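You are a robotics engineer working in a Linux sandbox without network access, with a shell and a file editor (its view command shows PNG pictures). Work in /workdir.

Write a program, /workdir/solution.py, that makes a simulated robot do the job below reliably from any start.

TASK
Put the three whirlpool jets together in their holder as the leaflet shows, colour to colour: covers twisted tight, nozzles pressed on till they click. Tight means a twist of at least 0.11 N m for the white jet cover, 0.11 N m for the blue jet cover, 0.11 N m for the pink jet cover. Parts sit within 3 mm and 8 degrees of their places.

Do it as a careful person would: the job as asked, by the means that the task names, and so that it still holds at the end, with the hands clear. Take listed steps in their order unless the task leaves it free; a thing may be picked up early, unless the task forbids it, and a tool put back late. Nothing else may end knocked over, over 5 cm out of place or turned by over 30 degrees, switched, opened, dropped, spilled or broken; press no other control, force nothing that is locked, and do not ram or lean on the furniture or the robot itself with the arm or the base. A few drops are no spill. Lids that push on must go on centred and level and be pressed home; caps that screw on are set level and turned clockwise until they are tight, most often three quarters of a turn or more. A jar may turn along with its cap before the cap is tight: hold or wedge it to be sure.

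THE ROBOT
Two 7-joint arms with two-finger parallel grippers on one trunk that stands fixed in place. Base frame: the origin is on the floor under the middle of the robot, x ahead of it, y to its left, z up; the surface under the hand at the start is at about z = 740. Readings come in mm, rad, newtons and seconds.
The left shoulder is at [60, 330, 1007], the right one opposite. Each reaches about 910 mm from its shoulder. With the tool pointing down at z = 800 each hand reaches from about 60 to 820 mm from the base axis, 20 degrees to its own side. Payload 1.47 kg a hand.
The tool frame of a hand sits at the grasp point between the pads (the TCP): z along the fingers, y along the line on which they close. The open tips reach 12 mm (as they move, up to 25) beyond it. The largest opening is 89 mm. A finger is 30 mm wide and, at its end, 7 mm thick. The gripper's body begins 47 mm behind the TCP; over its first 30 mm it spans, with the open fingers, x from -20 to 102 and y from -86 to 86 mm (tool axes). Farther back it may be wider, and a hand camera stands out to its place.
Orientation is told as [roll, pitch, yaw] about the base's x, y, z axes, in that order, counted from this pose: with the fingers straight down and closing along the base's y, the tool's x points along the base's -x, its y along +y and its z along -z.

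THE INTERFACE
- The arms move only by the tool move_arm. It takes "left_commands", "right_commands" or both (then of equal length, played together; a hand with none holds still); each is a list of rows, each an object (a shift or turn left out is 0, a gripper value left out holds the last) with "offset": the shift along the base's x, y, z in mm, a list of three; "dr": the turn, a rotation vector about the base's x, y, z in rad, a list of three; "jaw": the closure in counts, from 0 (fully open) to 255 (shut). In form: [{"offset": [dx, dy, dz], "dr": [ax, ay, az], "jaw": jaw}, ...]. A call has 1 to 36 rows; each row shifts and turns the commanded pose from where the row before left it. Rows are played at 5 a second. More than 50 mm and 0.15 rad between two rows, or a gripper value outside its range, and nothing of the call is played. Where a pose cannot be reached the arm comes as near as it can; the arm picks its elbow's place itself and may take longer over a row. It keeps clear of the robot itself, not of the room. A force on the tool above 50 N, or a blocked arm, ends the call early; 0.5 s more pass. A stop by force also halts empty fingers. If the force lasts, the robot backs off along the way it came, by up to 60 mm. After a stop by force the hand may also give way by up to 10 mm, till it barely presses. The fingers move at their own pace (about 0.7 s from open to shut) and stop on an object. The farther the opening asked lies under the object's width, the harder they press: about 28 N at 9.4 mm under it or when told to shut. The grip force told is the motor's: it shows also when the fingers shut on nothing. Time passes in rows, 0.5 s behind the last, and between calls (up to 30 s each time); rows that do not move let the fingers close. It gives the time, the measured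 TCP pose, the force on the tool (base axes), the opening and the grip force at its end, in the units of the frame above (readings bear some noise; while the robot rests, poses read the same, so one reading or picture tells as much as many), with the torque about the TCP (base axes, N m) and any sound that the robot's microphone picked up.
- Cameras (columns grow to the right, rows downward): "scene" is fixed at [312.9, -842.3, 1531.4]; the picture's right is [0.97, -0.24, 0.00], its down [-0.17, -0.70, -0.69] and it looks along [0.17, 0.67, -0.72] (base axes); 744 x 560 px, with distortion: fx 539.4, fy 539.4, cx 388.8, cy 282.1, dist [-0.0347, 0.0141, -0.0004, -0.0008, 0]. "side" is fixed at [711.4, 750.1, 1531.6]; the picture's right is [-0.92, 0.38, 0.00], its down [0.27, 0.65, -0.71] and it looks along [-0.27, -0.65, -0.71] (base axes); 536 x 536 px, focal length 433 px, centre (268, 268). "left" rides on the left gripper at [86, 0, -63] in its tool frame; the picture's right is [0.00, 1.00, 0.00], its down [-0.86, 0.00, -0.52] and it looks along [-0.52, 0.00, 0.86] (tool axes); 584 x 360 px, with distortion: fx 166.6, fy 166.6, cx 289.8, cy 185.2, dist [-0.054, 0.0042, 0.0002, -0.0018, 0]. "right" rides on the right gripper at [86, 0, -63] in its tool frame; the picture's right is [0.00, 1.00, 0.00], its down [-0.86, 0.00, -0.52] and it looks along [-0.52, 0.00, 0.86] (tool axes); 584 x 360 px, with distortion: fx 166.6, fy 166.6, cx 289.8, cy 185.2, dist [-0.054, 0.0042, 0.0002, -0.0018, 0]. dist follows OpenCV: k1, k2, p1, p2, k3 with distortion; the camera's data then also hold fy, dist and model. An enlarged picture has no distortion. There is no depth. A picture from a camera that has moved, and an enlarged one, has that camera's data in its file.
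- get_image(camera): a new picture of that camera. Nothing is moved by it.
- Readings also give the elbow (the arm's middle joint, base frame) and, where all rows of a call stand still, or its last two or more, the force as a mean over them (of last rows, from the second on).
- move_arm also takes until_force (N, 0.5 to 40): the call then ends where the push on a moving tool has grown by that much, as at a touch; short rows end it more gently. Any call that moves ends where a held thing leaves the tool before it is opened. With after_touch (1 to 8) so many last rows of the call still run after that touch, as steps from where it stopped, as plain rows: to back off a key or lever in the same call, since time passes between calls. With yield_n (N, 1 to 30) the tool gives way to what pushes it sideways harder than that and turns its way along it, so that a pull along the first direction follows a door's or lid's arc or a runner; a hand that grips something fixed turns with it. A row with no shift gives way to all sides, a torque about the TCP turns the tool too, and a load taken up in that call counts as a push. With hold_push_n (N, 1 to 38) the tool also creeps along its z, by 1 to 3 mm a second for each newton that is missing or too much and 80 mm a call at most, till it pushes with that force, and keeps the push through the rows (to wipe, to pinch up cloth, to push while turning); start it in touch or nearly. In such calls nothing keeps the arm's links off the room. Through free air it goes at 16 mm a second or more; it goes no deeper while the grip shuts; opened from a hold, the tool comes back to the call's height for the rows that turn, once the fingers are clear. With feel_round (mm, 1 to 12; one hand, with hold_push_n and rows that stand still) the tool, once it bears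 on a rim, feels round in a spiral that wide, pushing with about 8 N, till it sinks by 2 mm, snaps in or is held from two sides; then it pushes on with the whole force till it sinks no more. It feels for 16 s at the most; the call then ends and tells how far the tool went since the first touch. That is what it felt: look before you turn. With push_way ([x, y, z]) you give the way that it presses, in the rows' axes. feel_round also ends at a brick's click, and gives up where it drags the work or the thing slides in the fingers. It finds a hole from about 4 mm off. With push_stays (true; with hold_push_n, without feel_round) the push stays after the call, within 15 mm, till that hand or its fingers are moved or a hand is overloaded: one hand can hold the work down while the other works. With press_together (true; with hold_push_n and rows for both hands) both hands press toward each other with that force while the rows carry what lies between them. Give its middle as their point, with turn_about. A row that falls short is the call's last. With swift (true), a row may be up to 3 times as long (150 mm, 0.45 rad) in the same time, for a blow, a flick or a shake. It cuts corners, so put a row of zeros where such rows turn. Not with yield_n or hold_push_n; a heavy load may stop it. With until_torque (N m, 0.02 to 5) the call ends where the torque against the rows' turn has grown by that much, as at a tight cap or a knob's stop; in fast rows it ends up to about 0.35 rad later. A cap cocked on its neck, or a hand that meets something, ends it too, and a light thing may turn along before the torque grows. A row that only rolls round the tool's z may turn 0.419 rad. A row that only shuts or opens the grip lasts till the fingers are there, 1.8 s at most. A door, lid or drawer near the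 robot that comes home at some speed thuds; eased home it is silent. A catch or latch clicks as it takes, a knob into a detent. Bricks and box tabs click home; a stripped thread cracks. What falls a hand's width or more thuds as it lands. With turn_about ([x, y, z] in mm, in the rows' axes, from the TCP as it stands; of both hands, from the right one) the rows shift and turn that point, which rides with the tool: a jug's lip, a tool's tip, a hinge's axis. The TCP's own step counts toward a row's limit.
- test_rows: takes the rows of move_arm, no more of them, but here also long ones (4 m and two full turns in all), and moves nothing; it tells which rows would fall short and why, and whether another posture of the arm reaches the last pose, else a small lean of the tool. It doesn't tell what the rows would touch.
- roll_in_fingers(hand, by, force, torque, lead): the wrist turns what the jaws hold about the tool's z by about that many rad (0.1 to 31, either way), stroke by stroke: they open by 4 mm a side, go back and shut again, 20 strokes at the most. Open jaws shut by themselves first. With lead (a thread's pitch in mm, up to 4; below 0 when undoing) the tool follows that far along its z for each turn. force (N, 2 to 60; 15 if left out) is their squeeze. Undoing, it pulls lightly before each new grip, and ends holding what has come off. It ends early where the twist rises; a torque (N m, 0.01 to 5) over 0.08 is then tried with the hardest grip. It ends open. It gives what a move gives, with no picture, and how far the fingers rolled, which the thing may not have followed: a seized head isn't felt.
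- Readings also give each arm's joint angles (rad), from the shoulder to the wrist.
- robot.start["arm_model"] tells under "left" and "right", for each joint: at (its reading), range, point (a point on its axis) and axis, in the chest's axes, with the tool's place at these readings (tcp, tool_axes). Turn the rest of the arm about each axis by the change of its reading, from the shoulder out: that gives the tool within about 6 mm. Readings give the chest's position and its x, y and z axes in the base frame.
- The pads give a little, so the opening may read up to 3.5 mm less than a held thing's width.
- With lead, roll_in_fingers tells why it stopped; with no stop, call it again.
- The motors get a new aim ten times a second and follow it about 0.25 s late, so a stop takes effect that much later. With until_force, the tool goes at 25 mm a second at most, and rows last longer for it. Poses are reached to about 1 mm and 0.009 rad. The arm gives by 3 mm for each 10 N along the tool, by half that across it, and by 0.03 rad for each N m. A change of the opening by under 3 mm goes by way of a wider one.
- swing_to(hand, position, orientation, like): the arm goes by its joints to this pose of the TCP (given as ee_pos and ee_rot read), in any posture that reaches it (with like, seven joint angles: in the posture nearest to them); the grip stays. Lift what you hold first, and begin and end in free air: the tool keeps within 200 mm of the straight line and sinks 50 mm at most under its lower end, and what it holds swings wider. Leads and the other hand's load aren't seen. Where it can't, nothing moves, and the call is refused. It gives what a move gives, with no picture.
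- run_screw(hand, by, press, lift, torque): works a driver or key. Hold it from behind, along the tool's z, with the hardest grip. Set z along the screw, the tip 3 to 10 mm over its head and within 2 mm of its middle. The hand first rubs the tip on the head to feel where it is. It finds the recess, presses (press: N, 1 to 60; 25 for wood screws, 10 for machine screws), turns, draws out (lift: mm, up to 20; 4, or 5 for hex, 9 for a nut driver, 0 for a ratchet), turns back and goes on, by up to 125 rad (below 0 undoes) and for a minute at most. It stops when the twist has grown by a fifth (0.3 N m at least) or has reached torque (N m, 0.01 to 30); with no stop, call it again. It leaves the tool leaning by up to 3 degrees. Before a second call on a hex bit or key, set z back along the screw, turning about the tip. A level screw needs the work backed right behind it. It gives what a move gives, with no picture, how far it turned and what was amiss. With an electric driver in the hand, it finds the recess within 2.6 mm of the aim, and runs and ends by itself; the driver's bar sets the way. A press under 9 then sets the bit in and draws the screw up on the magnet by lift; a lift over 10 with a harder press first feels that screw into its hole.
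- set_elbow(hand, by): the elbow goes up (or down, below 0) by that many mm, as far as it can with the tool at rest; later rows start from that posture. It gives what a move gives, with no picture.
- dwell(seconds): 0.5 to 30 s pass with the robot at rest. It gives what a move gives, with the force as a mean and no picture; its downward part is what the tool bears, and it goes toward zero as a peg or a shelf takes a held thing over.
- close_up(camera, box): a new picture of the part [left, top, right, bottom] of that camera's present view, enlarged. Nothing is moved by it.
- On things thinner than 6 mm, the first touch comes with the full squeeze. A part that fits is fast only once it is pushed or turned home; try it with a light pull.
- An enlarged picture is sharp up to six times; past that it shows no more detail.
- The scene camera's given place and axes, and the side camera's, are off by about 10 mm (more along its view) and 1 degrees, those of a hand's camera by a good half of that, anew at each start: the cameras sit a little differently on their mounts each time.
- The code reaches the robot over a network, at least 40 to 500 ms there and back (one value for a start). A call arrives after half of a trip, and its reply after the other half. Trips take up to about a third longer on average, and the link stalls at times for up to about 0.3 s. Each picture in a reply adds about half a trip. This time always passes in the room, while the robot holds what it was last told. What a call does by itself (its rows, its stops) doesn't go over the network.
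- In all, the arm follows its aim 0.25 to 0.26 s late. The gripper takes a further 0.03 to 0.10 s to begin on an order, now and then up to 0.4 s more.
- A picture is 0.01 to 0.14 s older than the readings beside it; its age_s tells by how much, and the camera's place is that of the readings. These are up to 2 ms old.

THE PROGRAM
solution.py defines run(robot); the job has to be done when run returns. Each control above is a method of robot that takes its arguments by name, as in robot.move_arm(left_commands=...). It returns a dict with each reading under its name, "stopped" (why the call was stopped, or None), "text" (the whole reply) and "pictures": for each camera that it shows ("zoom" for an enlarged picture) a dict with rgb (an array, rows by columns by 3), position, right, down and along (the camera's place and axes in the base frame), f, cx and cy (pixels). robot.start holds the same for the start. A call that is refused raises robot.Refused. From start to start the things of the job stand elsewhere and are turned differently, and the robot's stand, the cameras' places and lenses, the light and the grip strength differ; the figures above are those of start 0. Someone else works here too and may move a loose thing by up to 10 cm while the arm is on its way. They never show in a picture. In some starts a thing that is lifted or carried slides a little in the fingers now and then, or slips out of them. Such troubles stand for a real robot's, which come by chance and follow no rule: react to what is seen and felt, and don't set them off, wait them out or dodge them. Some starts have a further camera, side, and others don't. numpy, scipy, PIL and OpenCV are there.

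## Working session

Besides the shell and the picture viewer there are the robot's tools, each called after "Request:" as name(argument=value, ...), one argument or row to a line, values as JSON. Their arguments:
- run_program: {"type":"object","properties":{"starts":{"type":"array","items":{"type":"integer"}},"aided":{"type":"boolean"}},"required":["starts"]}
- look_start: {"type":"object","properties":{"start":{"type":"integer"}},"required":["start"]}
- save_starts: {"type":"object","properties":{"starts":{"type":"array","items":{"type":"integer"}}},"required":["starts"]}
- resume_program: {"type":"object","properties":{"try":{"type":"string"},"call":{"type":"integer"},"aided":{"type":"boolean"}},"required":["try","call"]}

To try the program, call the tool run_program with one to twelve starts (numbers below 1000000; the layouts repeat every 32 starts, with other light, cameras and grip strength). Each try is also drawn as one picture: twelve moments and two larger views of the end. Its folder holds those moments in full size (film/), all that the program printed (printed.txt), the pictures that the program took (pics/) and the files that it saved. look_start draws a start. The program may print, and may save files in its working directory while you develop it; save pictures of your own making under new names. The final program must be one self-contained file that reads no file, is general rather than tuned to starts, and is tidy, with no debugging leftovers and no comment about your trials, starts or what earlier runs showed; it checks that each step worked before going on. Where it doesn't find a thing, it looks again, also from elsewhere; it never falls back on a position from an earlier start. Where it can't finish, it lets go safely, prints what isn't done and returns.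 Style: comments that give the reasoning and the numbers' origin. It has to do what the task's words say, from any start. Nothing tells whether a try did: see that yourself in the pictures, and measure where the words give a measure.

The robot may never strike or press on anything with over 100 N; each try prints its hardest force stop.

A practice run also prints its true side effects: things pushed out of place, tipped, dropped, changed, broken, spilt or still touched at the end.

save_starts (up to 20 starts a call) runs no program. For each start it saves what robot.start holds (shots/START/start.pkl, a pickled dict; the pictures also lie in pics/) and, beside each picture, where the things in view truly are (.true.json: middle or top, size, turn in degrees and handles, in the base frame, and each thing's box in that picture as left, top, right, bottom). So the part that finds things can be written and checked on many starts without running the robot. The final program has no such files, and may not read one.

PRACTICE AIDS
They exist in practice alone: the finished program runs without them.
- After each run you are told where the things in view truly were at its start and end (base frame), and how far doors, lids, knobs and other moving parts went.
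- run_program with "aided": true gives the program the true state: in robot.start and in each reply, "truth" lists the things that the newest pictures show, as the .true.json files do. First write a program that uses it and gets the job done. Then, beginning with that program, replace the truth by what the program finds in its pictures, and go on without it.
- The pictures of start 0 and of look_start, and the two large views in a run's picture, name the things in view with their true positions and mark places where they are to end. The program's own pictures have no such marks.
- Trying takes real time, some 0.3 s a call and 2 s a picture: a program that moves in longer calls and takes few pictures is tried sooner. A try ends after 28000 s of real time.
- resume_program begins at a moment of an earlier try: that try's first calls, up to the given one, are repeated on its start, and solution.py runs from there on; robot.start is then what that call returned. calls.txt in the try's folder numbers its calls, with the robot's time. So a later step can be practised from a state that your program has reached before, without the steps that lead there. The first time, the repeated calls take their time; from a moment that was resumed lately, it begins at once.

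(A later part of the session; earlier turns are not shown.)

```bash
cd /workdir; cat src/a_head.py src/b_shapes.py src/c_view.py
```

```text
"""Assemble three whirlpool jets in their holder, in the order of the leaflet.

Lengths are in mm, angles in rad, forces in N, all in the robot's base frame unless said otherwise.
"""
from dataclasses import dataclass, field
from functools import cached_property, lru_cache
from itertools import product

import cv2
import numpy as np
from scipy import ndimage
from scipy.optimize import least_squares
from scipy.spatial.transform import Rotation

UP = np.array([0.0, 0.0, 1.0])
TABLE = 740.0


# ----------------------------------------------------------------------------------------------
# Geometry
# ----------------------------------------------------------------------------------------------

def turn(vector):
    return Rotation.from_rotvec(vector).as_matrix()


def about_z(angle):
    return turn([0.0, 0.0, angle])


def rotvec(matrix):
    return Rotation.from_matrix(matrix).as_rotvec()


def wrap(angle, period=2 * np.pi):
    return (angle + period / 2) % period - period / 2


def heading(vector):
    return float(np.arctan2(vector[1], vector[0]))


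def level(angle, length=1.0):
    """The horizontal vector of that heading."""
    return length * np.array([np.cos(angle), np.sin(angle), 0.0])


def at_height(point, z):
    return np.array([point[0], point[1], z], float)


def apart(a, b):
    """Horizontal distance."""
    return float(np.hypot(a[0] - b[0], a[1] - b[1]))


def box_corners(x, y, z):
    return np.array([[a, b, c] for a in x for b in y for c in z], float)


def plan_grid(x_range, y_range, z, cell):
    """Points of a horizontal grid, indexed [x, y]."""
    x, y = np.meshgrid(np.arange(*x_range, cell), np.arange(*y_range, cell), indexing='ij')
    return np.dstack([x, y, np.full(x.shape, float(z))])


@dataclass
class Pose:
    """A frame: its origin p and its axes as the columns of R."""
    p: np.ndarray
    R: np.ndarray = field(default_factory=lambda: np.eye(3))

    def __matmul__(self, other):
        return Pose(self.p + self.R @ other.p, self.R @ other.R)

    def inverse(self):
        return Pose(-self.R.T @ self.p, self.R.T)

    def apply(self, points):
        return np.asarray(points, float) @ self.R.T + self.p

    def shifted(self, offset):
        return Pose(self.p + offset, self.R)

    @property
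    def yaw(self):
        return heading(self.R[:, 0])

    @property
    def tilt(self):
        return float(np.arccos(np.clip(self.R[2, 2], -1, 1)))


def angle_between(a, b):
    return float(np.linalg.norm(rotvec(a.R @ b.R.T)))


# ----------------------------------------------------------------------------------------------
# The things of the job. Sizes were measured in enlarged pictures from several sides, to about
# 0.3 mm. A part's frame has its origin in the middle of its underside and z along its axis.
# ----------------------------------------------------------------------------------------------

def arc(radius, z, centre=(0.0, 0.0), start=0.0, span=2 * np.pi, count=60):
    """Edge points as rows of [point, tangent]."""
    a = start + span * (np.arange(count) + 0.5) / count
    return np.column_stack([centre[0] + radius * np.cos(a), centre[1] + radius * np.sin(a),
                            np.full(count, float(z)), -np.sin(a), np.cos(a), np.zeros(count)])


def segment(a, b, count):
    """Edge points along a straight edge, short of its corners."""
    a, b = np.array(a, float), np.array(b, float)
    points = a + np.linspace(0.12, 0.88, count)[:, None] * (b - a)
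    return np.hstack([points, np.tile((b - a) / np.linalg.norm(b - a), (count, 1))])


def silhouette(profile, eye, count=90):
    """Edge points on the outline of a convex body of revolution, as seen from eye."""
    cloud = np.vstack([arc(r, z, count=96)[:, :3] for r, z in profile])
    sight = cloud.mean(0) - eye
    sight /= np.linalg.norm(sight)
    across = np.linalg.svd(sight[None])[2][1:]
    flat = (cloud - eye) @ across.T / ((cloud - eye) @ sight)[:, None]
    order = cv2.convexHull((1000 * flat).astype(np.float32), returnPoints=False)[:, 0]
    order = np.append(order, order[0])
    run = np.append(0, np.cumsum(np.linalg.norm(np.diff(flat[order], axis=0), axis=1)))
    where = (np.arange(count) + 0.5) / count * run[-1]
    k = np.searchsorted(run, where) - 1
    a, b = cloud[order[k]], cloud[order[k + 1]]
    points = a + ((where - run[k]) / (run[k + 1] - run[k]))[:, None] * (b - a)
    return np.hstack([points, (b - a) / np.linalg.norm(b - a, axis=1)[:, None]])


def hidden_by_drum(points, eye, radius, bottom, top):
    """Which points lie behind an upright cylinder round the z axis."""
    hidden = np.zeros(len(points), bool)
    if eye[2] > top:
        for z in np.linspace(bottom, top, 9):
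            share = (z - points[:, 2]) / (eye[2] - points[:, 2])
            crossing = points[:, :2] + share[:, None] * (eye[:2] - points[:, :2])
            hidden |= (share > 0) & (np.linalg.norm(crossing, axis=1) < radius)
    return hidden


RING_PITCH = 125.0
RING_INNER, RING_OUTER = 45.0, 51.1
PLATE_TOP, RING_TOP, LABEL_TOP = 7.7, 15.5, 8.3
LABEL_X = -67.3
PLATE_X, PLATE_Y = (-77.0, 60.0), 191.0


def holder_edges(eye):
    """The holder's frame: origin under the middle ring, y along the row, the slots toward -x."""
    edges = []
    for y in (-RING_PITCH, 0.0, RING_PITCH):
        # A colour label is 50 x 12 inside a black border 2 wide.
        for half_x, half_y in ((6.0, 25.0), (8.0, 27.0)):
            corners = [(LABEL_X + sx * half_x, y + sy * half_y, LABEL_TOP)
                       for sx, sy in ((1, 1), (-1, 1), (-1, -1), (1, -1))]
            for k in range(4):
                edges.append(segment(corners[k - 1], corners[k], 5 if k % 2 else 12))
        # A ring shows its outer foot toward the eye; on its far side, its inner foot and outer top.
        for radius, z, toward in ((RING_OUTER, PLATE_TOP, True), (RING_OUTER, RING_TOP, False),
                                  (RING_INNER, PLATE_TOP, False)):
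            ring = arc(radius, z, (0.0, y), -np.pi + 0.35, 2 * np.pi - 0.7, 40)
            outward = np.column_stack([ring[:, 4], -ring[:, 3]])
            facing = np.sum(outward * (eye[:2] - ring[:, :2]), axis=1) > 0
            edges.append(ring[facing == toward])
    return np.vstack(edges)


RIM_TOP, HOUSING_FLOOR = 28.0, 3.8
LUG_END, LUG_HALF, LUG_FOOT, LUG_TOP = 52.9, 5.9, 1.9, 10.7
STUD_CIRCLE, STUD_RADIUS, STUD_TOP, STUD_DOT = 34.0, 5.5, 20.0, 3.2
KNOB_RADIUS, COVER_TOP = 19.0, 12.3


def lug_edges(eye):
    """The outline of the housing's lug, a box along the housing's x. Its creases are left out: they glint."""
    front = eye[0] > LUG_END
    z = LUG_FOOT if front else LUG_TOP
    edges = [segment((LUG_END, -LUG_HALF, z), (LUG_END, LUG_HALF, z), 8)]
    for y in (LUG_HALF, -LUG_HALF):
        side = eye[1] / y > 1
        z = LUG_FOOT if side else LUG_TOP
        edges.append(segment((45, y, z), (LUG_END, y, z), 8))
        if side != front:
            edges.append(segment((LUG_END, y, LUG_FOOT), (LUG_END, y, LUG_TOP), 6))
    edges = np.vstack(edges)
    return edges[~hidden_by_drum(edges[:, :3], eye, HOUSING.radius + 0.5, LUG_FOOT, RIM_TOP)]


def stud_edges(eye):
    """The black dots on the cover's two studs, which lie on the cover's x axis."""
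    edges = np.vstack([arc(STUD_DOT, STUD_TOP, (x, 0.0), count=16) for x in (STUD_CIRCLE, -STUD_CIRCLE)])
    return edges[~hidden_by_drum(edges[:, :3], eye, KNOB_RADIUS + 0.5, STUD_TOP, COVER.height)]


def lathe(corners, spacing):
    """Points on the surface that a line through these (radius, z) corners sweeps round the z axis."""
    rings = [np.linspace(a, b, int(np.hypot(a[0] - b[0], a[1] - b[1]) / spacing) + 2)
             for a, b in zip(corners, corners[1:])]
    return np.vstack([arc(r, z, count=int(2 * np.pi * r / spacing) + 1)[:, :3] for r, z in np.vstack(rings)])


@dataclass(frozen=True, eq=False)
class Shape:
    """A kind of part. Its outlines are given as (radius, z)."""
    name: str
    radius: float
    height: float
    profile: tuple          # the convex main body
    upper: tuple            # its upper side, from the axis to the rim
    circles: tuple          # the sharp circles that show from above
    skin: tuple             # a circle on which its colour shows
    grip: float             # its width where it is held
    tips: float             # height of the fingertips over its underside when it is held
    topples: float          # how far it can be tilted after a fall on the holder, which is 60 high at most
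    below: tuple = ()       # the sharp circles that show from below
    hollow: float = 0.0     # how deep its underside is hollowed out inside its rim
    marks: object = None    # gives the edges that tell its yaw; None for a round part
    period: float = 0.0     # the turn after which it looks the same

    def round_edges(self, eye):
        slant = 0.25 * np.hypot(*eye[:2])
        circles = [c for c in self.circles if eye[2] > c[1] + slant] + [c for c in self.below if eye[2] < -slant]
        return np.vstack([silhouette(self.profile, eye)] + [arc(r, z) for r, z in circles])

    def edges(self, eye):
        return np.vstack([self.round_edges(eye), self.marks(eye)]) if self.marks else self.round_edges(eye)

    def hull(self, margin=0.0):
        """A few points round the main body."""
        return np.vstack([arc(self.radius + margin, z, count=24)[:, :3]
                          for z in (-margin, self.profile[-1][1] + margin)])

    @cached_property
    def surface(self):
        """Points all over it, close enough to leave no cell of the map out."""
        points = [lathe(self.upper + ((self.radius, 0.0), (self.upper[0][0], 0.0)), 1.3)]
        if self is HOUSING:
            points.append(plan_grid((self.radius, LUG_END), (-LUG_HALF, LUG_HALF), LUG_TOP, 1.3).reshape(-1, 3))
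        if self is COVER:
            stud = lathe(((0.0, STUD_TOP), (STUD_RADIUS, STUD_TOP)), 1.3)
            points += [stud + [x, 0.0, 0.0] for x in (STUD_CIRCLE, -STUD_CIRCLE)]
        return np.vstack(points)

    @cached_property
    def bearing_points(self):
        """Points that it can rest on. They lie 2 inside its rim, as a cell of the map is that wide."""
        rim = self.radius - 2.0
        corners = ((6.0, self.hollow), (rim, self.hollow)) + tuple((r - 2.0, z) for r, z in self.profile[1:])
        return np.vstack([lathe(corners, 2.0 + self.radius / 10), arc(rim, 0.0, count=int(2.5 * rim))[:, :3]])


# The housing is as wide as the open hand, so it is held by its steel pin. The impeller is held by
# the hub above its vanes, the cover by its knob.
HOUSING = Shape('housing', 44.0, 32.0, profile=((44.0, 1.3), (44.0, 26.7), (43.0, RIM_TOP)),
                upper=((0.0, 32.0), (2.5, 32.0), (2.5, HOUSING_FLOOR), (40.0, HOUSING_FLOOR), (40.0, RIM_TOP),
                       (44.0, RIM_TOP)),
                circles=((40.0, RIM_TOP),), skin=(42.0, RIM_TOP), grip=5.5, tips=14.0, topples=0.6,
                marks=lug_edges, period=2 * np.pi)
BUSH = Shape('bush', 8.0, 8.0, profile=((8.0, 0.0), (8.0, 8.0)), upper=((4.0, 8.0), (8.0, 8.0)),
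             circles=((8.0, 8.0), (4.25, 8.0)), below=((8.0, 0.0), (4.25, 0.0)), skin=(6.2, 8.0),
             grip=16.0, tips=1.3, topples=np.pi / 2)
# Below z = 6 the impeller's rim is a mirror, which shows no edge against the table.
IMPELLER = Shape('impeller', 26.0, 25.0, profile=((26.2, 6.0), (26.0, 8.0)),
                 upper=((3.0, 25.0), (8.0, 25.0), (8.0, 14.0), (26.0, 14.0)),
                 circles=((7.9, 25.0), (3.25, 25.0)), skin=(18.0, 8.0), grip=15.5, tips=15.5, topples=1.2)
COVER = Shape('cover', 48.0, 32.3, profile=((48.0, 0.6), (48.0, 11.0), (47.1, COVER_TOP)),
              upper=((0.0, 32.3), (KNOB_RADIUS, 32.3), (KNOB_RADIUS, COVER_TOP), (48.0, COVER_TOP)),
              circles=(), skin=(43.0, COVER_TOP), grip=37.0, tips=17.0, topples=0.7, hollow=8.5,
              marks=stud_edges, period=np.pi)
NOZZLE = Shape('nozzle', 9.5, 17.5, profile=((9.5, 0.0), (9.5, 11.0), (8.3, 14.8), (6.15, 17.0), (4.0, 17.5)),
               upper=((0.0, 17.5), (4.0, 17.5), (8.3, 14.8), (9.5, 11.0)),
               circles=((3.95, 17.5),), below=((9.4, 0.0), (5.6, 0.0)), skin=(6.5, 16.7),
               grip=19.0, tips=3.0, topples=np.pi)
# In the leaflet's order.
SHAPES = (HOUSING, BUSH, IMPELLER, COVER, NOZZLE)
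# These are alike for all jets; the others have their jet's colour.
PLAIN = (BUSH, IMPELLER)
# These fit between the pads whichever way they lie.
SMALL = (BUSH, NOZZLE)


@dataclass(eq=False)
class Part:
    shape: Shape
    pose: Pose
    ring: int = None        # the ring whose label has its colour; None where any ring will do
    sure: bool = True       # False while it has only been seen in part or poorly
    fallen: bool = False    # it may lie in any way, and not just upright on the table

    @property
    def middle(self):
        return self.pose.apply([0.0, 0.0, self.shape.height / 2])

    @property
    def foot(self):
        """The point under its middle, at the height of its lowest point."""
        axis = self.pose.R[:, 2]
        corners = self.shape.upper + ((self.shape.radius, 0.0),)
        return at_height(self.middle, self.pose.p[2] + min(z * axis[2] - r * np.hypot(*axis[:2]) for r, z in corners))


# ----------------------------------------------------------------------------------------------
# Pictures
# ----------------------------------------------------------------------------------------------

class View:
    """One picture and its camera.

    mount is the error of the camera's given pose: a rotation vector and a shift, in its own axes.
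    """

    def __init__(self, picture, mount=np.zeros(6)):
        self.rgb = np.ascontiguousarray(picture['rgb'], dtype=np.uint8)
        axes = np.column_stack([picture['right'], picture['down'], picture['along']])
        self.given = Pose(np.array(picture['position'], float), Rotation.from_matrix(axes).as_matrix())
        self.f = np.array([picture['f'], picture.get('fy', picture['f'])], float)
        # cx and cy count from the picture's corner, array indices from the first pixel's middle.
        self.centre = np.array([picture['cx'], picture['cy']], float) - 0.5
        self.dist = picture.get('dist')
        self.covered = np.zeros(self.rgb.shape[:2], np.uint8)
        self.set_mount(mount)
        # The square root evens out the grain between dark and bright parts.
        self.tone = cv2.GaussianBlur(np.sqrt(self.rgb.astype(np.float32)), (0, 0), 0.8)
        self.slope_u = cv2.Sobel(self.tone, cv2.CV_32F, 1, 0, scale=0.125)
        self.slope_v = cv2.Sobel(self.tone, cv2.CV_32F, 0, 1, scale=0.125)
        self.grain = max(float(np.median(np.linalg.norm(self.slope_u, axis=2))), 0.02)

    def set_mount(self, mount):
        self.camera = self.given @ Pose(np.array(mount[3:6], float), turn(mount[:3]))

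    def project(self, points):
        q = (np.asarray(points, float) - self.camera.p) @ self.camera.R
        u = q[..., :2] / np.maximum(q[..., 2:], 1e-3)
        if self.dist is not None:
            k1, k2, p1, p2, k3 = self.dist
            x, y = np.clip(u[..., :1], -4, 4), np.clip(u[..., 1:], -4, 4)
            r2 = x * x + y * y
            u = u * (1 + r2 * (k1 + r2 * (k2 + r2 * k3))) + np.concatenate(
                [2 * p1 * x * y + p2 * (r2 + 2 * x * x), p1 * (r2 + 2 * y * y) + 2 * p2 * x * y], -1)
        return u * self.f + self.centre

    def on_plane(self, pixel, z):
        """Where the ray through a pixel of an undistorted picture meets the height z."""
        ray = self.camera.R @ np.append((pixel - self.centre) / self.f, 1.0)
        return self.camera.p + ray * (z - self.camera.p[2]) / ray[2]

    def pixel_size(self, point):
        return float((point - self.camera.p) @ self.camera.R[:, 2] / self.f[0])

    def shows(self, pixels, margin=3):
        rows, cols = self.covered.shape
        u, v = pixels[..., 0], pixels[..., 1]
        inside = (u > margin) & (u < cols - 1 - margin) & (v > margin) & (v < rows - 1 - margin)
        return inside & (self.covered[np.clip(v, 0, rows - 1).astype(int), np.clip(u, 0, cols - 1).astype(int)] == 0)

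    def cover(self, corners):
        """Leave out what lies behind the convex body with these corners."""
        outline = cv2.convexHull(np.clip(self.project(corners), -5000, 5000).astype(np.int32))
        cv2.fillConvexPoly(self.covered, outline, 1)

    @staticmethod
    def sample(image, pixels):
        grid = pixels.reshape(len(pixels), -1, 2).astype(np.float32)
        values = cv2.remap(image, grid[..., 0], grid[..., 1], cv2.INTER_LINEAR, borderMode=cv2.BORDER_REPLICATE)
        return values.reshape(pixels.shape[:-1] + image.shape[2:])

    def colours_at(self, points):
        """The colours at these points in space, and which of them the picture shows."""
        pixels = self.project(points)
        return self.sample(self.rgb, pixels).astype(np.float32), self.shows(pixels, 1)

    def contrast(self, pixels, normals):
        """Strength of an edge across the normals; pixels is [edge point, trial, 2]."""
        slope = (self.sample(self.slope_u, pixels) * normals[:, None, :1]
                 + self.sample(self.slope_v, pixels) * normals[:, None, 1:])
        return np.linalg.norm(slope, axis=-1)

    def outline(self, pose, edges):
        """The edge points that the picture shows, with their pixels and normals."""
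        pixels = self.project(pose.apply(edges[:, :3]))
        along = self.project(pose.apply(edges[:, :3] + 0.05 * edges[:, 3:])) - pixels
        along /= np.maximum(np.linalg.norm(along, axis=1), 1e-9)[:, None]
        keep = self.shows(pixels)
        return edges[keep, :3], pixels[keep], along[keep, ::-1] * [1, -1]

    def support(self, pose, edges):
        """Mean edge strength along an outline, from 0 to 1; strong edges don't outvote weak ones."""
        _, pixels, normals = self.outline(pose, edges)
        if len(pixels) == 0:
            return 0.0
        strength = self.contrast(pixels[:, None], normals)
        return float(np.mean(strength / (strength + 6 * self.grain)))

    def best_shift(self, pose, edges, reach):
        """The shift in pixels, by up to reach mm, that lays an outline best on the picture's edges."""
        _, pixels, normals = self.outline(pose, edges)
        if len(pixels) < 8:
            return np.zeros(2)
        pixels, normals = pixels[::1 + len(pixels) // 200], normals[::1 + len(pixels) // 200]
        steps = 1.5 * np.arange(1, min(reach / self.pixel_size(pose.p) / 1.5, 60) + 1)
        steps = np.concatenate([-steps[::-1], [0.0], steps])
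        shifts = np.stack(np.meshgrid(steps, steps), -1).reshape(-1, 2)
        strength = self.contrast(pixels[:, None] + shifts, normals)
        return shifts[np.argmax(np.mean(strength / (strength + 6 * self.grain), axis=0))]

    def match(self, pose, edges, reach, shift=np.zeros(2)):
        """Pair each edge point with the clearest edge within reach pixels across it.

        Gives the points, the pixels found, the normals, and how many points were in view.
        """
        points, pixels, normals = self.outline(pose, edges)
        if len(points) == 0:
            return points, pixels, normals, 0
        pixels = pixels + shift
        steps = np.arange(-reach, reach + 0.1, 0.5)
        strength = self.contrast(pixels[:, None] + steps[None, :, None] * normals[:, None], normals)
        peak = (strength[:, 1:-1] >= strength[:, :-2]) & (strength[:, 1:-1] > strength[:, 2:])
        merit = strength[:, 1:-1] * peak * np.exp(-0.5 * (steps[1:-1] / reach) ** 2)
        row, k = np.arange(len(points)), np.argmax(merit, axis=1) + 1
        before, top, after = strength[row, k - 1], strength[row, k], strength[row, k + 1]
        good = peak[row, k - 1] & (top > 3 * self.grain)
        offset = steps[k] + 0.25 * (before - after) / np.minimum(before - 2 * top + after, -1e-6)
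        return points[good], (pixels + offset[:, None] * normals)[good], normals[good], len(points)

    def misfit(self, pose, matches):
        """Distance in pixels of each matched edge point from its edge."""
        points, pixels, normals, _ = matches
        return np.sum((self.project(pose.apply(points)) - pixels) * normals, axis=1)


def refine(views, pose, edges_from, freedom, reaches=(4.0, 2.5, 2.0)):
    """Fit a pose to the edges in one or more pictures. Gives the pose and the share of its outline that fits.

    edges_from(eye) gives the model's edge points as seen from eye, both in the model's frame.
    freedom holds rows of [shift, turn], each one standard deviation of what may be off.
    """
    freedom = np.array(freedom, float)

    def moved(x):
        step = x @ freedom
        return Pose(pose.p + step[:3], turn(step[3:]) @ pose.R)

    def misfits(x):
        trial = moved(x)
        return [view.misfit(trial, pairs) for view, pairs in zip(views, matches)]

    x = np.zeros(len(freedom))
    for reach in reaches:
        now = moved(x)
        matches = [view.match(now, edges_from(now.inverse().apply(view.camera.p)), reach) for view in views]
        if sum(len(pairs[0]) for pairs in matches) < 12:
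            return now, 0.0
        x = least_squares(lambda v: np.concatenate(misfits(v) + [0.5 * v]), x,
                          loss='cauchy', f_scale=0.25 * reach, max_nfev=12).x
    close = sum(np.sum(np.abs(errors) < max(1.0, 0.3 / view.pixel_size(pose.p)))
                for view, errors in zip(views, misfits(x)))
    return moved(x), float(close / sum(pairs[3] for pairs in matches))


def slide_onto_edges(view, pose, edges_from, reach, z):
    """Shift a pose horizontally to where its outline, of mean height z, fits best."""
    shift = view.best_shift(pose, edges_from(pose.inverse().apply(view.camera.p)), reach)
    middle = pose.p + z * UP
    return pose.shifted(view.on_plane(view.project(middle) + shift, middle[2]) - middle)


SLIDE = [[5, 0, 0, 0, 0, 0], [0, 5, 0, 0, 0, 0]]
SPIN = [[0, 0, 0, 0, 0, 0.1]]
RISE = [[0, 0, 3, 0, 0, 0]]
ROCK = [[0, 0, 0, 0.1, 0, 0], [0, 0, 0, 0, 0.1, 0]]


def find_holder(view):
    """Search the whole table for three dark rings in a row. Gives the pose and the correlation."""
    cell = 3.0
    grid = plan_grid((100, 1100), (-750, 750), TABLE + 12, cell)
    colours, seen = view.colours_at(grid)
    grey = np.log(colours.max(axis=2) + 10)
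    dark = np.clip(cv2.blur(grey, (11, 11)) - grey, -0.5, 0.5) * seen
    local = plan_grid((-201, 202), (-201, 202), 0, cell)
    best = (-1.0, None)
    for yaw in np.radians(np.arange(-90, 90, 3.0)):
        q = local @ about_z(yaw)
        radius = np.hypot(q[..., 0], q[..., 1] - np.clip(np.round(q[..., 1] / RING_PITCH), -1, 1) * RING_PITCH)
        pattern = cv2.GaussianBlur((np.abs(radius - 48) < 4.5).astype(np.float32), (0, 0), 1.0)
        pattern -= cv2.blur(pattern, (11, 11))
        score = cv2.matchTemplate(dark.astype(np.float32), pattern, cv2.TM_CCORR) / np.sum(pattern ** 2)
        i, j = np.unravel_index(np.argmax(score), score.shape)
        if score[i, j] > best[0]:
            middle = grid[i + len(local) // 2, j + len(local) // 2]
            best = (float(score[i, j]), Pose(at_height(middle, TABLE), about_z(yaw)))
    score, pose = best
    # The rings look the same from both ends; the coloured labels lie on the side of the slots.
    poses = [pose, Pose(pose.p, pose.R @ about_z(np.pi))]
    return max(poses, key=lambda p: np.ptp(np.diff(np.log(label_colours(view, p) + 5)), axis=0).sum()), score


def label_colours(view, holder):
    spots = plan_grid((-3, 3.1), (-15, 15.1), LABEL_TOP, 3.0).reshape(-1, 3)
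    return np.array([np.median(view.colours_at(holder.apply(spots + [LABEL_X, y, 0]))[0], axis=0)
                     for y in (-RING_PITCH, 0.0, RING_PITCH)])
```

```bash
cd /workdir; cat src/d_arm.py src/e_calib.py src/f_table.py
```

```text
# ----------------------------------------------------------------------------------------------
# An arm with its gripper and camera
# ----------------------------------------------------------------------------------------------

FULL_GAP = 89.0
FINGER_HALF = 15.0
# Shoulder to wrist. The arm folds to 125 and stretches to 630; some of that is kept so that it can be steered.
WRIST_REACH = (140.0, 618.0)
# Leaning farther one way brings the wrist down among the parts, the other way the camera.
LEAN_RANGE = (-0.9, 0.33)
# How far a hand may go past the middle without meeting the other arm at rest.
OTHER_SIDE = 200.0
# Lengths of a row, played at 5 a second, and its turn, which has to stay under 0.15.
FAST, CARRY = 40.0, 25.0
ROW_TURN = 0.14


class Trouble(Exception):
    """A step did not work."""


class GiveUp(Exception):
    """The job can't be finished."""


def tool_axes(yaw, lean=0.0):
    """Fingers down, turned by yaw; lean > 0 tips them away from the camera's side."""
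    return about_z(yaw) @ turn([0.0, -lean, 0.0]) @ np.diag([-1.0, 1.0, -1.0])


def yaw_and_tipping(axes):
    """A tool's axes as a yaw and the level rotation vector that then tips it from the vertical."""
    across = np.cross(-UP, axes[:, 2])
    size = np.linalg.norm(across)
    tipping = across * np.arctan2(size, -axes[2, 2]) / max(size, 1e-9)
    return heading(turn(-tipping) @ axes[:, 1]) - np.pi / 2, tipping


def tip_depth(gap):
    """How far the tips reach beyond the TCP: they swing on 55 mm links (fitted to table touches)."""
    return 25.3 - 55.0 + np.sqrt(55.0 ** 2 - (gap / 2 - 8.5) ** 2)


def hand_hulls(gap):
    """Fingers, links and body as the corners of convex bodies, in the tool's axes."""
    tip, face = tip_depth(gap), gap / 2
    hulls = [box_corners((-38, 30), (-56, 56), (-75, -47))]
    for side in (1, -1):
        hulls.append(box_corners((-15, 15), (side * face, side * (face + 7)), (tip - 40, tip)))
        hulls.append(box_corners((-15, 15), (side * face, side * (face + 14)), (tip - 45, tip - 12)))
        hulls.append(np.vstack([box_corners((-19, 19), (side * (face + 2), side * (face + 22)), (tip - 32,)),
                                box_corners((-19, 19), (side * 5, side * (face / 2 + 64)), (-47,))]))
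    return hulls


class Arm:
    def __init__(self, link, name):
        self.link, self.name = link, name
        self.side = 1 if name == 'left' else -1
        model = link.robot.start['arm_model'][name]
        self.shoulder = np.array(link.robot.start['chest position']) + model['point'][1]
        self.lens = View(link.robot.start['pictures'][name])
        self.camera_in_tool = self.pose.inverse() @ self.lens.given
        self.mount = np.zeros(6)
        # The part in the fingers, with its pose in the tool's frame, and the gap that holds it.
        self.load, self.width = None, 0.0
        # Each arm errs by about 1 mm and each camera has its own cast, so each keeps its own measures.
        self.holder = self.table_hue = self.label_hues = None
        self.aim = self.pose

    def reading(self, key):
        return self.link.reply[f'{self.name}_{key}']

    @property
    def pose(self):
        return Pose(np.array(self.reading('ee_pos'), float),
                    Rotation.from_euler('xyz', self.reading('ee_rot')).as_matrix() @ tool_axes(0.0))

    @property
    def gap(self):
        return float(self.reading('finger_gap'))

    def bearing(self, point):
        return heading(point - self.shoulder)

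    def wound(self, pose):
        """About how far the last joint is wound from its near end, 0 to 2 pi, in this pose."""
        return (self.side * (yaw_and_tipping(pose.R)[0] - self.bearing(pose.p))) % (2 * np.pi)

    @property
    def winding(self):
        return self.reading('joint angles')[6] + np.pi

    def stretch(self, pose):
        """From the shoulder to the wrist, which lies 247 behind the TCP and 76 toward the shoulder."""
        z = pose.R[:, 2]
        outward = level(self.bearing(pose.p))
        outward -= (outward @ z) * z
        return float(np.linalg.norm(pose.p - 247.0 * z - 76.0 * outward / np.linalg.norm(outward) - self.shoulder))

    def reaches(self, pose):
        # The wrist bends far only with the fingers pointing away from the shoulder.
        outward, sideways, _ = pose.R[:, 2] @ about_z(self.bearing(pose.p))
        return (-0.35 < outward < np.sin(0.01 - LEAN_RANGE[0]) and abs(sideways) < 0.52
                and self.side * pose.p[1] > -OTHER_SIDE and 0.15 < self.wound(pose) < 6.0
                and WRIST_REACH[0] < self.stretch(pose) < WRIST_REACH[1])

    def path(self, start, goal, winding, step):
        """Poses along a straight line; the yaw goes the way round that the last joint allows."""
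        (yaw, tipping), (end_yaw, end_tipping) = yaw_and_tipping(start.R), yaw_and_tipping(goal.R)
        sweep = self.side * (self.wound(goal) - winding) + wrap(self.bearing(goal.p) - self.bearing(start.p))
        sweep += wrap(end_yaw - yaw - sweep)
        count = int(np.ceil(max(np.linalg.norm(goal.p - start.p) / step,
                                (abs(sweep) + np.linalg.norm(end_tipping - tipping)) / ROW_TURN, 0.5)))
        return [Pose(start.p + s * (goal.p - start.p),
                     turn(tipping + s * (end_tipping - tipping)) @ tool_axes(yaw + s * sweep))
                for s in np.linspace(0, 1, count + 1)]

    def play(self, rows, **options):
        """Play rows, 36 to a call. Gives the reason of a stop, or None."""
        for first in range(0, len(rows), 36):
            stopped = self.link.call('move_arm', **{f'{self.name}_commands': rows[first:first + 36]},
                                     **options)['stopped']
            if stopped:
                return stopped
        return None

    def move(self, *goals, step=FAST, gap=None, **options):
        """Go through the goals in straight lines; step is one row's length, or a list of one a goal.

        Gives the reason of a stop, or None.
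        """
        poses, winding = [self.aim], self.winding
        for goal, length in zip(goals, np.broadcast_to(step, len(goals))):
            poses += self.path(poses[-1], goal, winding, length)[1:]
            winding = self.wound(goal)
        rows = [{'offset': (b.p - a.p).tolist(), 'dr': rotvec(b.R @ a.R.T).tolist()} for a, b in zip(poses, poses[1:])]
        rows.append({'offset': [0.0, 0.0, 0.0]})
        if gap is not None:
            rows[0]['jaw'] = jaw_counts(gap)
        stopped = self.play(rows, **options)
        # Rows count from the commanded pose, which isn't told, so it is reckoned along. The readings
        # can't stand in for it: a fast move lands up to 4 mm off, and slow rows take that back.
        self.aim = goals[-1] if not stopped and self.is_at(goals[-1]) else self.pose
        return stopped

    def go(self, *goals, **options):
        """A move through free air, which has to arrive."""
        stopped = self.move(*goals, **options)
        if not stopped and not self.is_at(goals[-1]):
            stopped = self.move(goals[-1], step=10.0)
        if stopped or not self.is_at(goals[-1]):
            raise Trouble(f'the {self.name} hand did not get through: {stopped or "it fell short"}')

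    def is_at(self, goal):
        return np.linalg.norm(self.pose.p - goal.p) < 8 and angle_between(self.pose, goal) < 0.05

    def settle(self, within=0.6):
        """Bring the fingertips to where they are aimed. Each landing scatters, so only most of a miss is corrected."""
        for _ in range(3):
            miss = self.aim.apply([0, 0, 25.0]) - self.pose.apply([0, 0, 25.0])
            twist = rotvec(self.aim.R @ self.pose.R.T)
            if np.linalg.norm(miss * [1, 1, 0.6]) < within and np.linalg.norm(twist) < 0.015:
                return
            shift = miss - np.cross(twist, 25.0 * self.aim.R[:, 2])
            self.play(2 * [{'offset': (0.4 * shift).tolist(), 'dr': (0.4 * twist).tolist()}] + [{'offset': [0, 0, 0]}])

    def lower(self, z, force, step=1.5):
        """Straight down to that height of the TCP, or to a touch. Tells whether it touched."""
        goal = Pose(at_height(self.aim.p, z), self.aim.R)
        stopped = self.move(goal, step=step, until_force=force)
        if stopped:
            self.aim = Pose(at_height(goal.p, self.pose.p[2]), goal.R)
        return bool(stopped)

    @property
    def swivel(self):
        """The third joint reads zero when the elbow is in the upright plane through shoulder and wrist."""
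        return abs(self.reading('joint angles')[2])

    def raise_elbow(self):
        """Swing into the posture with the elbow in that plane. The tool may stray and sink by 50 meanwhile."""
        like = [-self.side * self.bearing(self.aim.p), 0.0, 0.0, 2.0, 0.0, 1.2, self.wound(self.aim) - np.pi]
        angles = Rotation.from_matrix(self.aim.R @ tool_axes(0.0).T).as_euler('xyz')
        self.link.call('swing_to', hand=self.name, position=self.aim.p.tolist(), orientation=angles.tolist(), like=like)
        if not self.is_at(self.aim):
            self.aim = self.pose

    def set_gap(self, gap):
        self.play([{'jaw': jaw_counts(gap)}])

    def with_hand(self, picture, with_load):
        view = View(picture, self.mount)
        for corners in hand_hulls(self.gap):
            # Widened by 0.7 for the blur, or by 10 as long as the camera's place isn't known.
            margin = 0.7 if self.mount.any() else 10.0
            view.cover(self.pose.apply(corners + margin * np.sign(corners - corners.mean(0))))
        if self.load and not with_load:
            view.cover((self.pose @ self.load.pose).apply(self.load.shape.hull(3.0)))
        return view

    def look(self):
        """The hand camera's whole picture."""
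        return self.with_hand(self.link.call('get_image', camera=self.name)['pictures'][self.name], False)

    def zoom(self, centre, radius, with_load=False):
        """An enlarged picture that holds the ball of that radius round the centre, as far as it is in view."""
        whole = self.lens
        whole.given = self.pose @ self.camera_in_tool
        whole.set_mount(self.mount)
        sight = (centre - whole.camera.p) / np.linalg.norm(centre - whole.camera.p)
        across = np.linalg.svd(sight[None])[2][1:]
        size = np.array(whole.rgb.shape[1::-1], float)
        pixels = np.clip(whole.project(centre + arc(radius, 0, count=12)[:, :2] @ across), 0, size)
        # Past six times, an enlarged picture shows no more detail.
        half = size / 2 * np.clip(np.max(np.ptp(pixels, axis=0) / size), 1 / 6, 1)
        middle = np.clip((pixels.min(0) + pixels.max(0)) / 2, half, size - half)
        box = [int(round(v)) for v in np.append(middle - half, middle + half)]
        return self.with_hand(self.link.call('close_up', camera=self.name, box=box)['pictures']['zoom'], with_load)


def jaw_counts(gap):
    return int(round(np.clip(255 * (1 - gap / FULL_GAP), 0, 255)))


class Link:
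    """The robot, its latest readings and what it has heard."""

    def __init__(self, robot):
        self.robot, self.reply, self.heard = robot, robot.start, ''
        self.arms = [Arm(self, 'left'), Arm(self, 'right')]

    def call(self, name, **arguments):
        try:
            reply = getattr(self.robot, name)(**arguments)
        except self.robot.Refused as refusal:
            raise Trouble(f'{name} was refused: {refusal}') from refusal
        self.heard += str(reply.get('heard') or '')
        if 'left_ee_pos' in reply:
            self.reply = reply
        return reply


# ----------------------------------------------------------------------------------------------
# The hand cameras sit several mm and half a degree off their given places, which is more than
# the parts' play. The holder, seen from several sides, tells by how much.
# ----------------------------------------------------------------------------------------------

def holder_in_view(view, holder):
    """Fit the holder to one picture, from several guesses at its distance and yaw. Gives pose and share."""
    fits = []
    for yaw, nearer in product((0.0, 0.04, -0.04), (0.0, 9.0, -9.0)):
        guess = Pose(holder.p - nearer * view.camera.R[:, 2], about_z(yaw) @ holder.R)
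        seen = slide_onto_edges(view, guess, holder_edges, 25.0, PLATE_TOP)
        seen, _ = refine([view], seen, holder_edges, SLIDE + SPIN + [[0, 0, 10, 0, 0, 0]], (8.0, 5.0, 3.0))
        fits.append(refine([view], seen, holder_edges, SLIDE + SPIN + RISE + ROCK))
        if fits[-1][1] > 0.85:
            break
    return max(fits, key=lambda fit: fit[1])


def holder_matches(view, holder):
    return view.match(holder, holder_edges(holder.inverse().apply(view.camera.p)), 2.0)


def adjust(mount, holder, views, matches):
    """Find the mount and the holder's pose that fit all views at once."""
    def placed(x):
        return Pose(x[6:9], about_z(x[9]))

    def misfit(x):
        errors = []
        for view, pairs in zip(views, matches):
            view.set_mount(x[:6])
            errors.append(view.misfit(placed(x), pairs))
        errors = np.concatenate(errors)
        # Errors beyond half a pixel count less. What the task says of the mount, and of the table's
        # height, keeps the fits sane while there are few views.
        return np.concatenate([errors / (1 + (2 * errors) ** 2) ** 0.25, x[:3] / 0.01, x[3:6] / 5.0, [x[8] - TABLE]])

    x = least_squares(misfit, np.concatenate([mount, holder.p, [holder.yaw]]), x_scale='jac', max_nfev=40).x
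    misfit(x)
    return x[:6], placed(x)


def calibration_views(arm, holder, offset):
    """Pictures of the two rings on the arm's own side.

    Turning the hand tells the camera's sideways error, leaning it the error in height, and a change
    of distance its error in direction. Rows: winding, lean, height, set-back.
    """
    target = holder.apply([-20.0, 0.0, 0.0]) + [0.0, arm.side * (RING_PITCH / 2 + offset), 0.0]
    bearing = arm.bearing(target)
    for wound, lean, height, back in ((0.45, 0.0, 220, 0), (0.45, 0.0, 110, 10), (1.7, 0.0, 110, 10),
                                      (3.1, 0.0, 110, 10), (3.1, -0.5, 120, 40)):
        arm.go(Pose(target - level(bearing, back) + (height + offset) * UP,
                    tool_axes(bearing + arm.side * wound, lean)), gap=FULL_GAP)
        yield arm.zoom(target, 95.0)


def calibrate(holder, pictures):
    """Gives the camera's mount and the holder's pose, or raises Trouble if the pictures disagree."""
    mount, views, matches = np.zeros(6), [], []
    for view in pictures:
        view.set_mount(mount)
        seen, share = holder_in_view(view, holder)
        if share > 0.7:
            views.append(view)
            matches.append(holder_matches(view, seen))
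            mount, holder = adjust(mount, holder, views, matches)
    if len(views) >= 4:
        matches = [holder_matches(view, holder) for view in views]
        mount, holder = adjust(mount, holder, views, matches)
        shares = [np.sum(np.abs(view.misfit(holder, pairs)) < 1.0) / pairs[3] for view, pairs in zip(views, matches)]
        dbg('CAL', np.array(shares), mount[:3] * 1000, mount[3:], holder.p, holder.yaw)  #DBG
        if min(shares) > 0.65 and np.abs(mount[:3]).max() < 0.05 and np.abs(mount[3:]).max() < 20:
            return mount, holder
    raise Trouble('the pictures of the holder do not agree')


# ----------------------------------------------------------------------------------------------
# Finding the parts: whatever hides the table's own colour is a thing, and an enlarged picture of
# it tells which
# ----------------------------------------------------------------------------------------------

CELL = 2.0
MAP = plan_grid((100, 1150), (-800, 800), TABLE + 5, CELL)


def hue(colours):
    """Red and blue against green, as logarithms: the same in light and in shade."""
    tone = np.log(np.asarray(colours, float) + 8)
    return tone[..., ::2] - tone[..., 1:2]


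def holder_distance(holder, points):
    """Horizontal distance from the holder's plate; below zero over it."""
    q = holder.inverse().apply(points)
    dx = np.abs(q[..., 0] - np.mean(PLATE_X)) - np.ptp(PLATE_X) / 2
    dy = np.abs(q[..., 1]) - PLATE_Y
    return np.hypot(np.maximum(dx, 0), np.maximum(dy, 0)) + np.minimum(np.maximum(dx, dy), 0)


def table_hue(view, holder):
    """The table's colour in this camera, taken from a band round the holder."""
    colours, seen = view.colours_at(MAP)
    return np.median(hue(colours[seen & (np.abs(holder_distance(holder, MAP) - 60) < 45)]), axis=0)


def bare_table(view, colour):
    """Where on the map a picture shows bare table, and where it shows anything."""
    colours, seen = view.colours_at(MAP)
    # Beyond 65 degrees from the vertical a part's picture is smeared over too much table.
    eye = view.camera.p
    seen &= np.hypot(MAP[..., 0] - eye[0], MAP[..., 1] - eye[1]) < 2.1 * (eye[2] - TABLE)
    # As a share of the table's own saturation, its sheen reads 0.65, the bush 0.45 and white 0.15.
    hues = cv2.GaussianBlur(hue(colours).astype(np.float32), (0, 0), 0.8)
    share = hues @ colour / (colour @ colour)
    like = seen & (np.linalg.norm(hues - share[..., None] * colour, axis=2) < 0.12) & (np.abs(share - 1.1) < 0.6)
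    # The sheen changes slowly from place to place, so each cell is compared with its surroundings too.
    around = cv2.blur(share * like, (25, 25)) / np.maximum(cv2.blur(like.astype(float), (25, 25)), 1e-3)
    return ndimage.binary_opening(like & (share > 0.75 * around), np.ones((2, 2))), seen


def islands(bare, known):
    """Middles and radii of the round patches that hide the table, the largest first."""
    things = ndimage.binary_closing(known & ~bare, np.ones((3, 3)))
    depth = cv2.distanceTransform(things.astype(np.uint8), cv2.DIST_L2, 5) * CELL
    peaks = np.argwhere((depth == ndimage.maximum_filter(depth, 7)) & (depth > 5.0) & (depth < 64.0))
    found = []
    for i, j in sorted(peaks, key=lambda peak: -depth[peak[0], peak[1]]):
        middle, radius = MAP[i, j], float(depth[i, j])
        if any(apart(middle, other) < 1.25 * size + 8 for other, size in found):
            continue
        cells = np.round(arc(1.2 * radius + 12, 0)[:, :2] / CELL + [i, j]).astype(int)
        cells = tuple(np.clip(cells, 0, np.array(bare.shape) - 1).T)
        # A part has table round it, where that can be seen; the corner of a big thing hasn't.
        if bare[cells].mean() > max(0.3, 0.55 * known[cells].mean()):
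            found.append((middle, radius))
    return found
```

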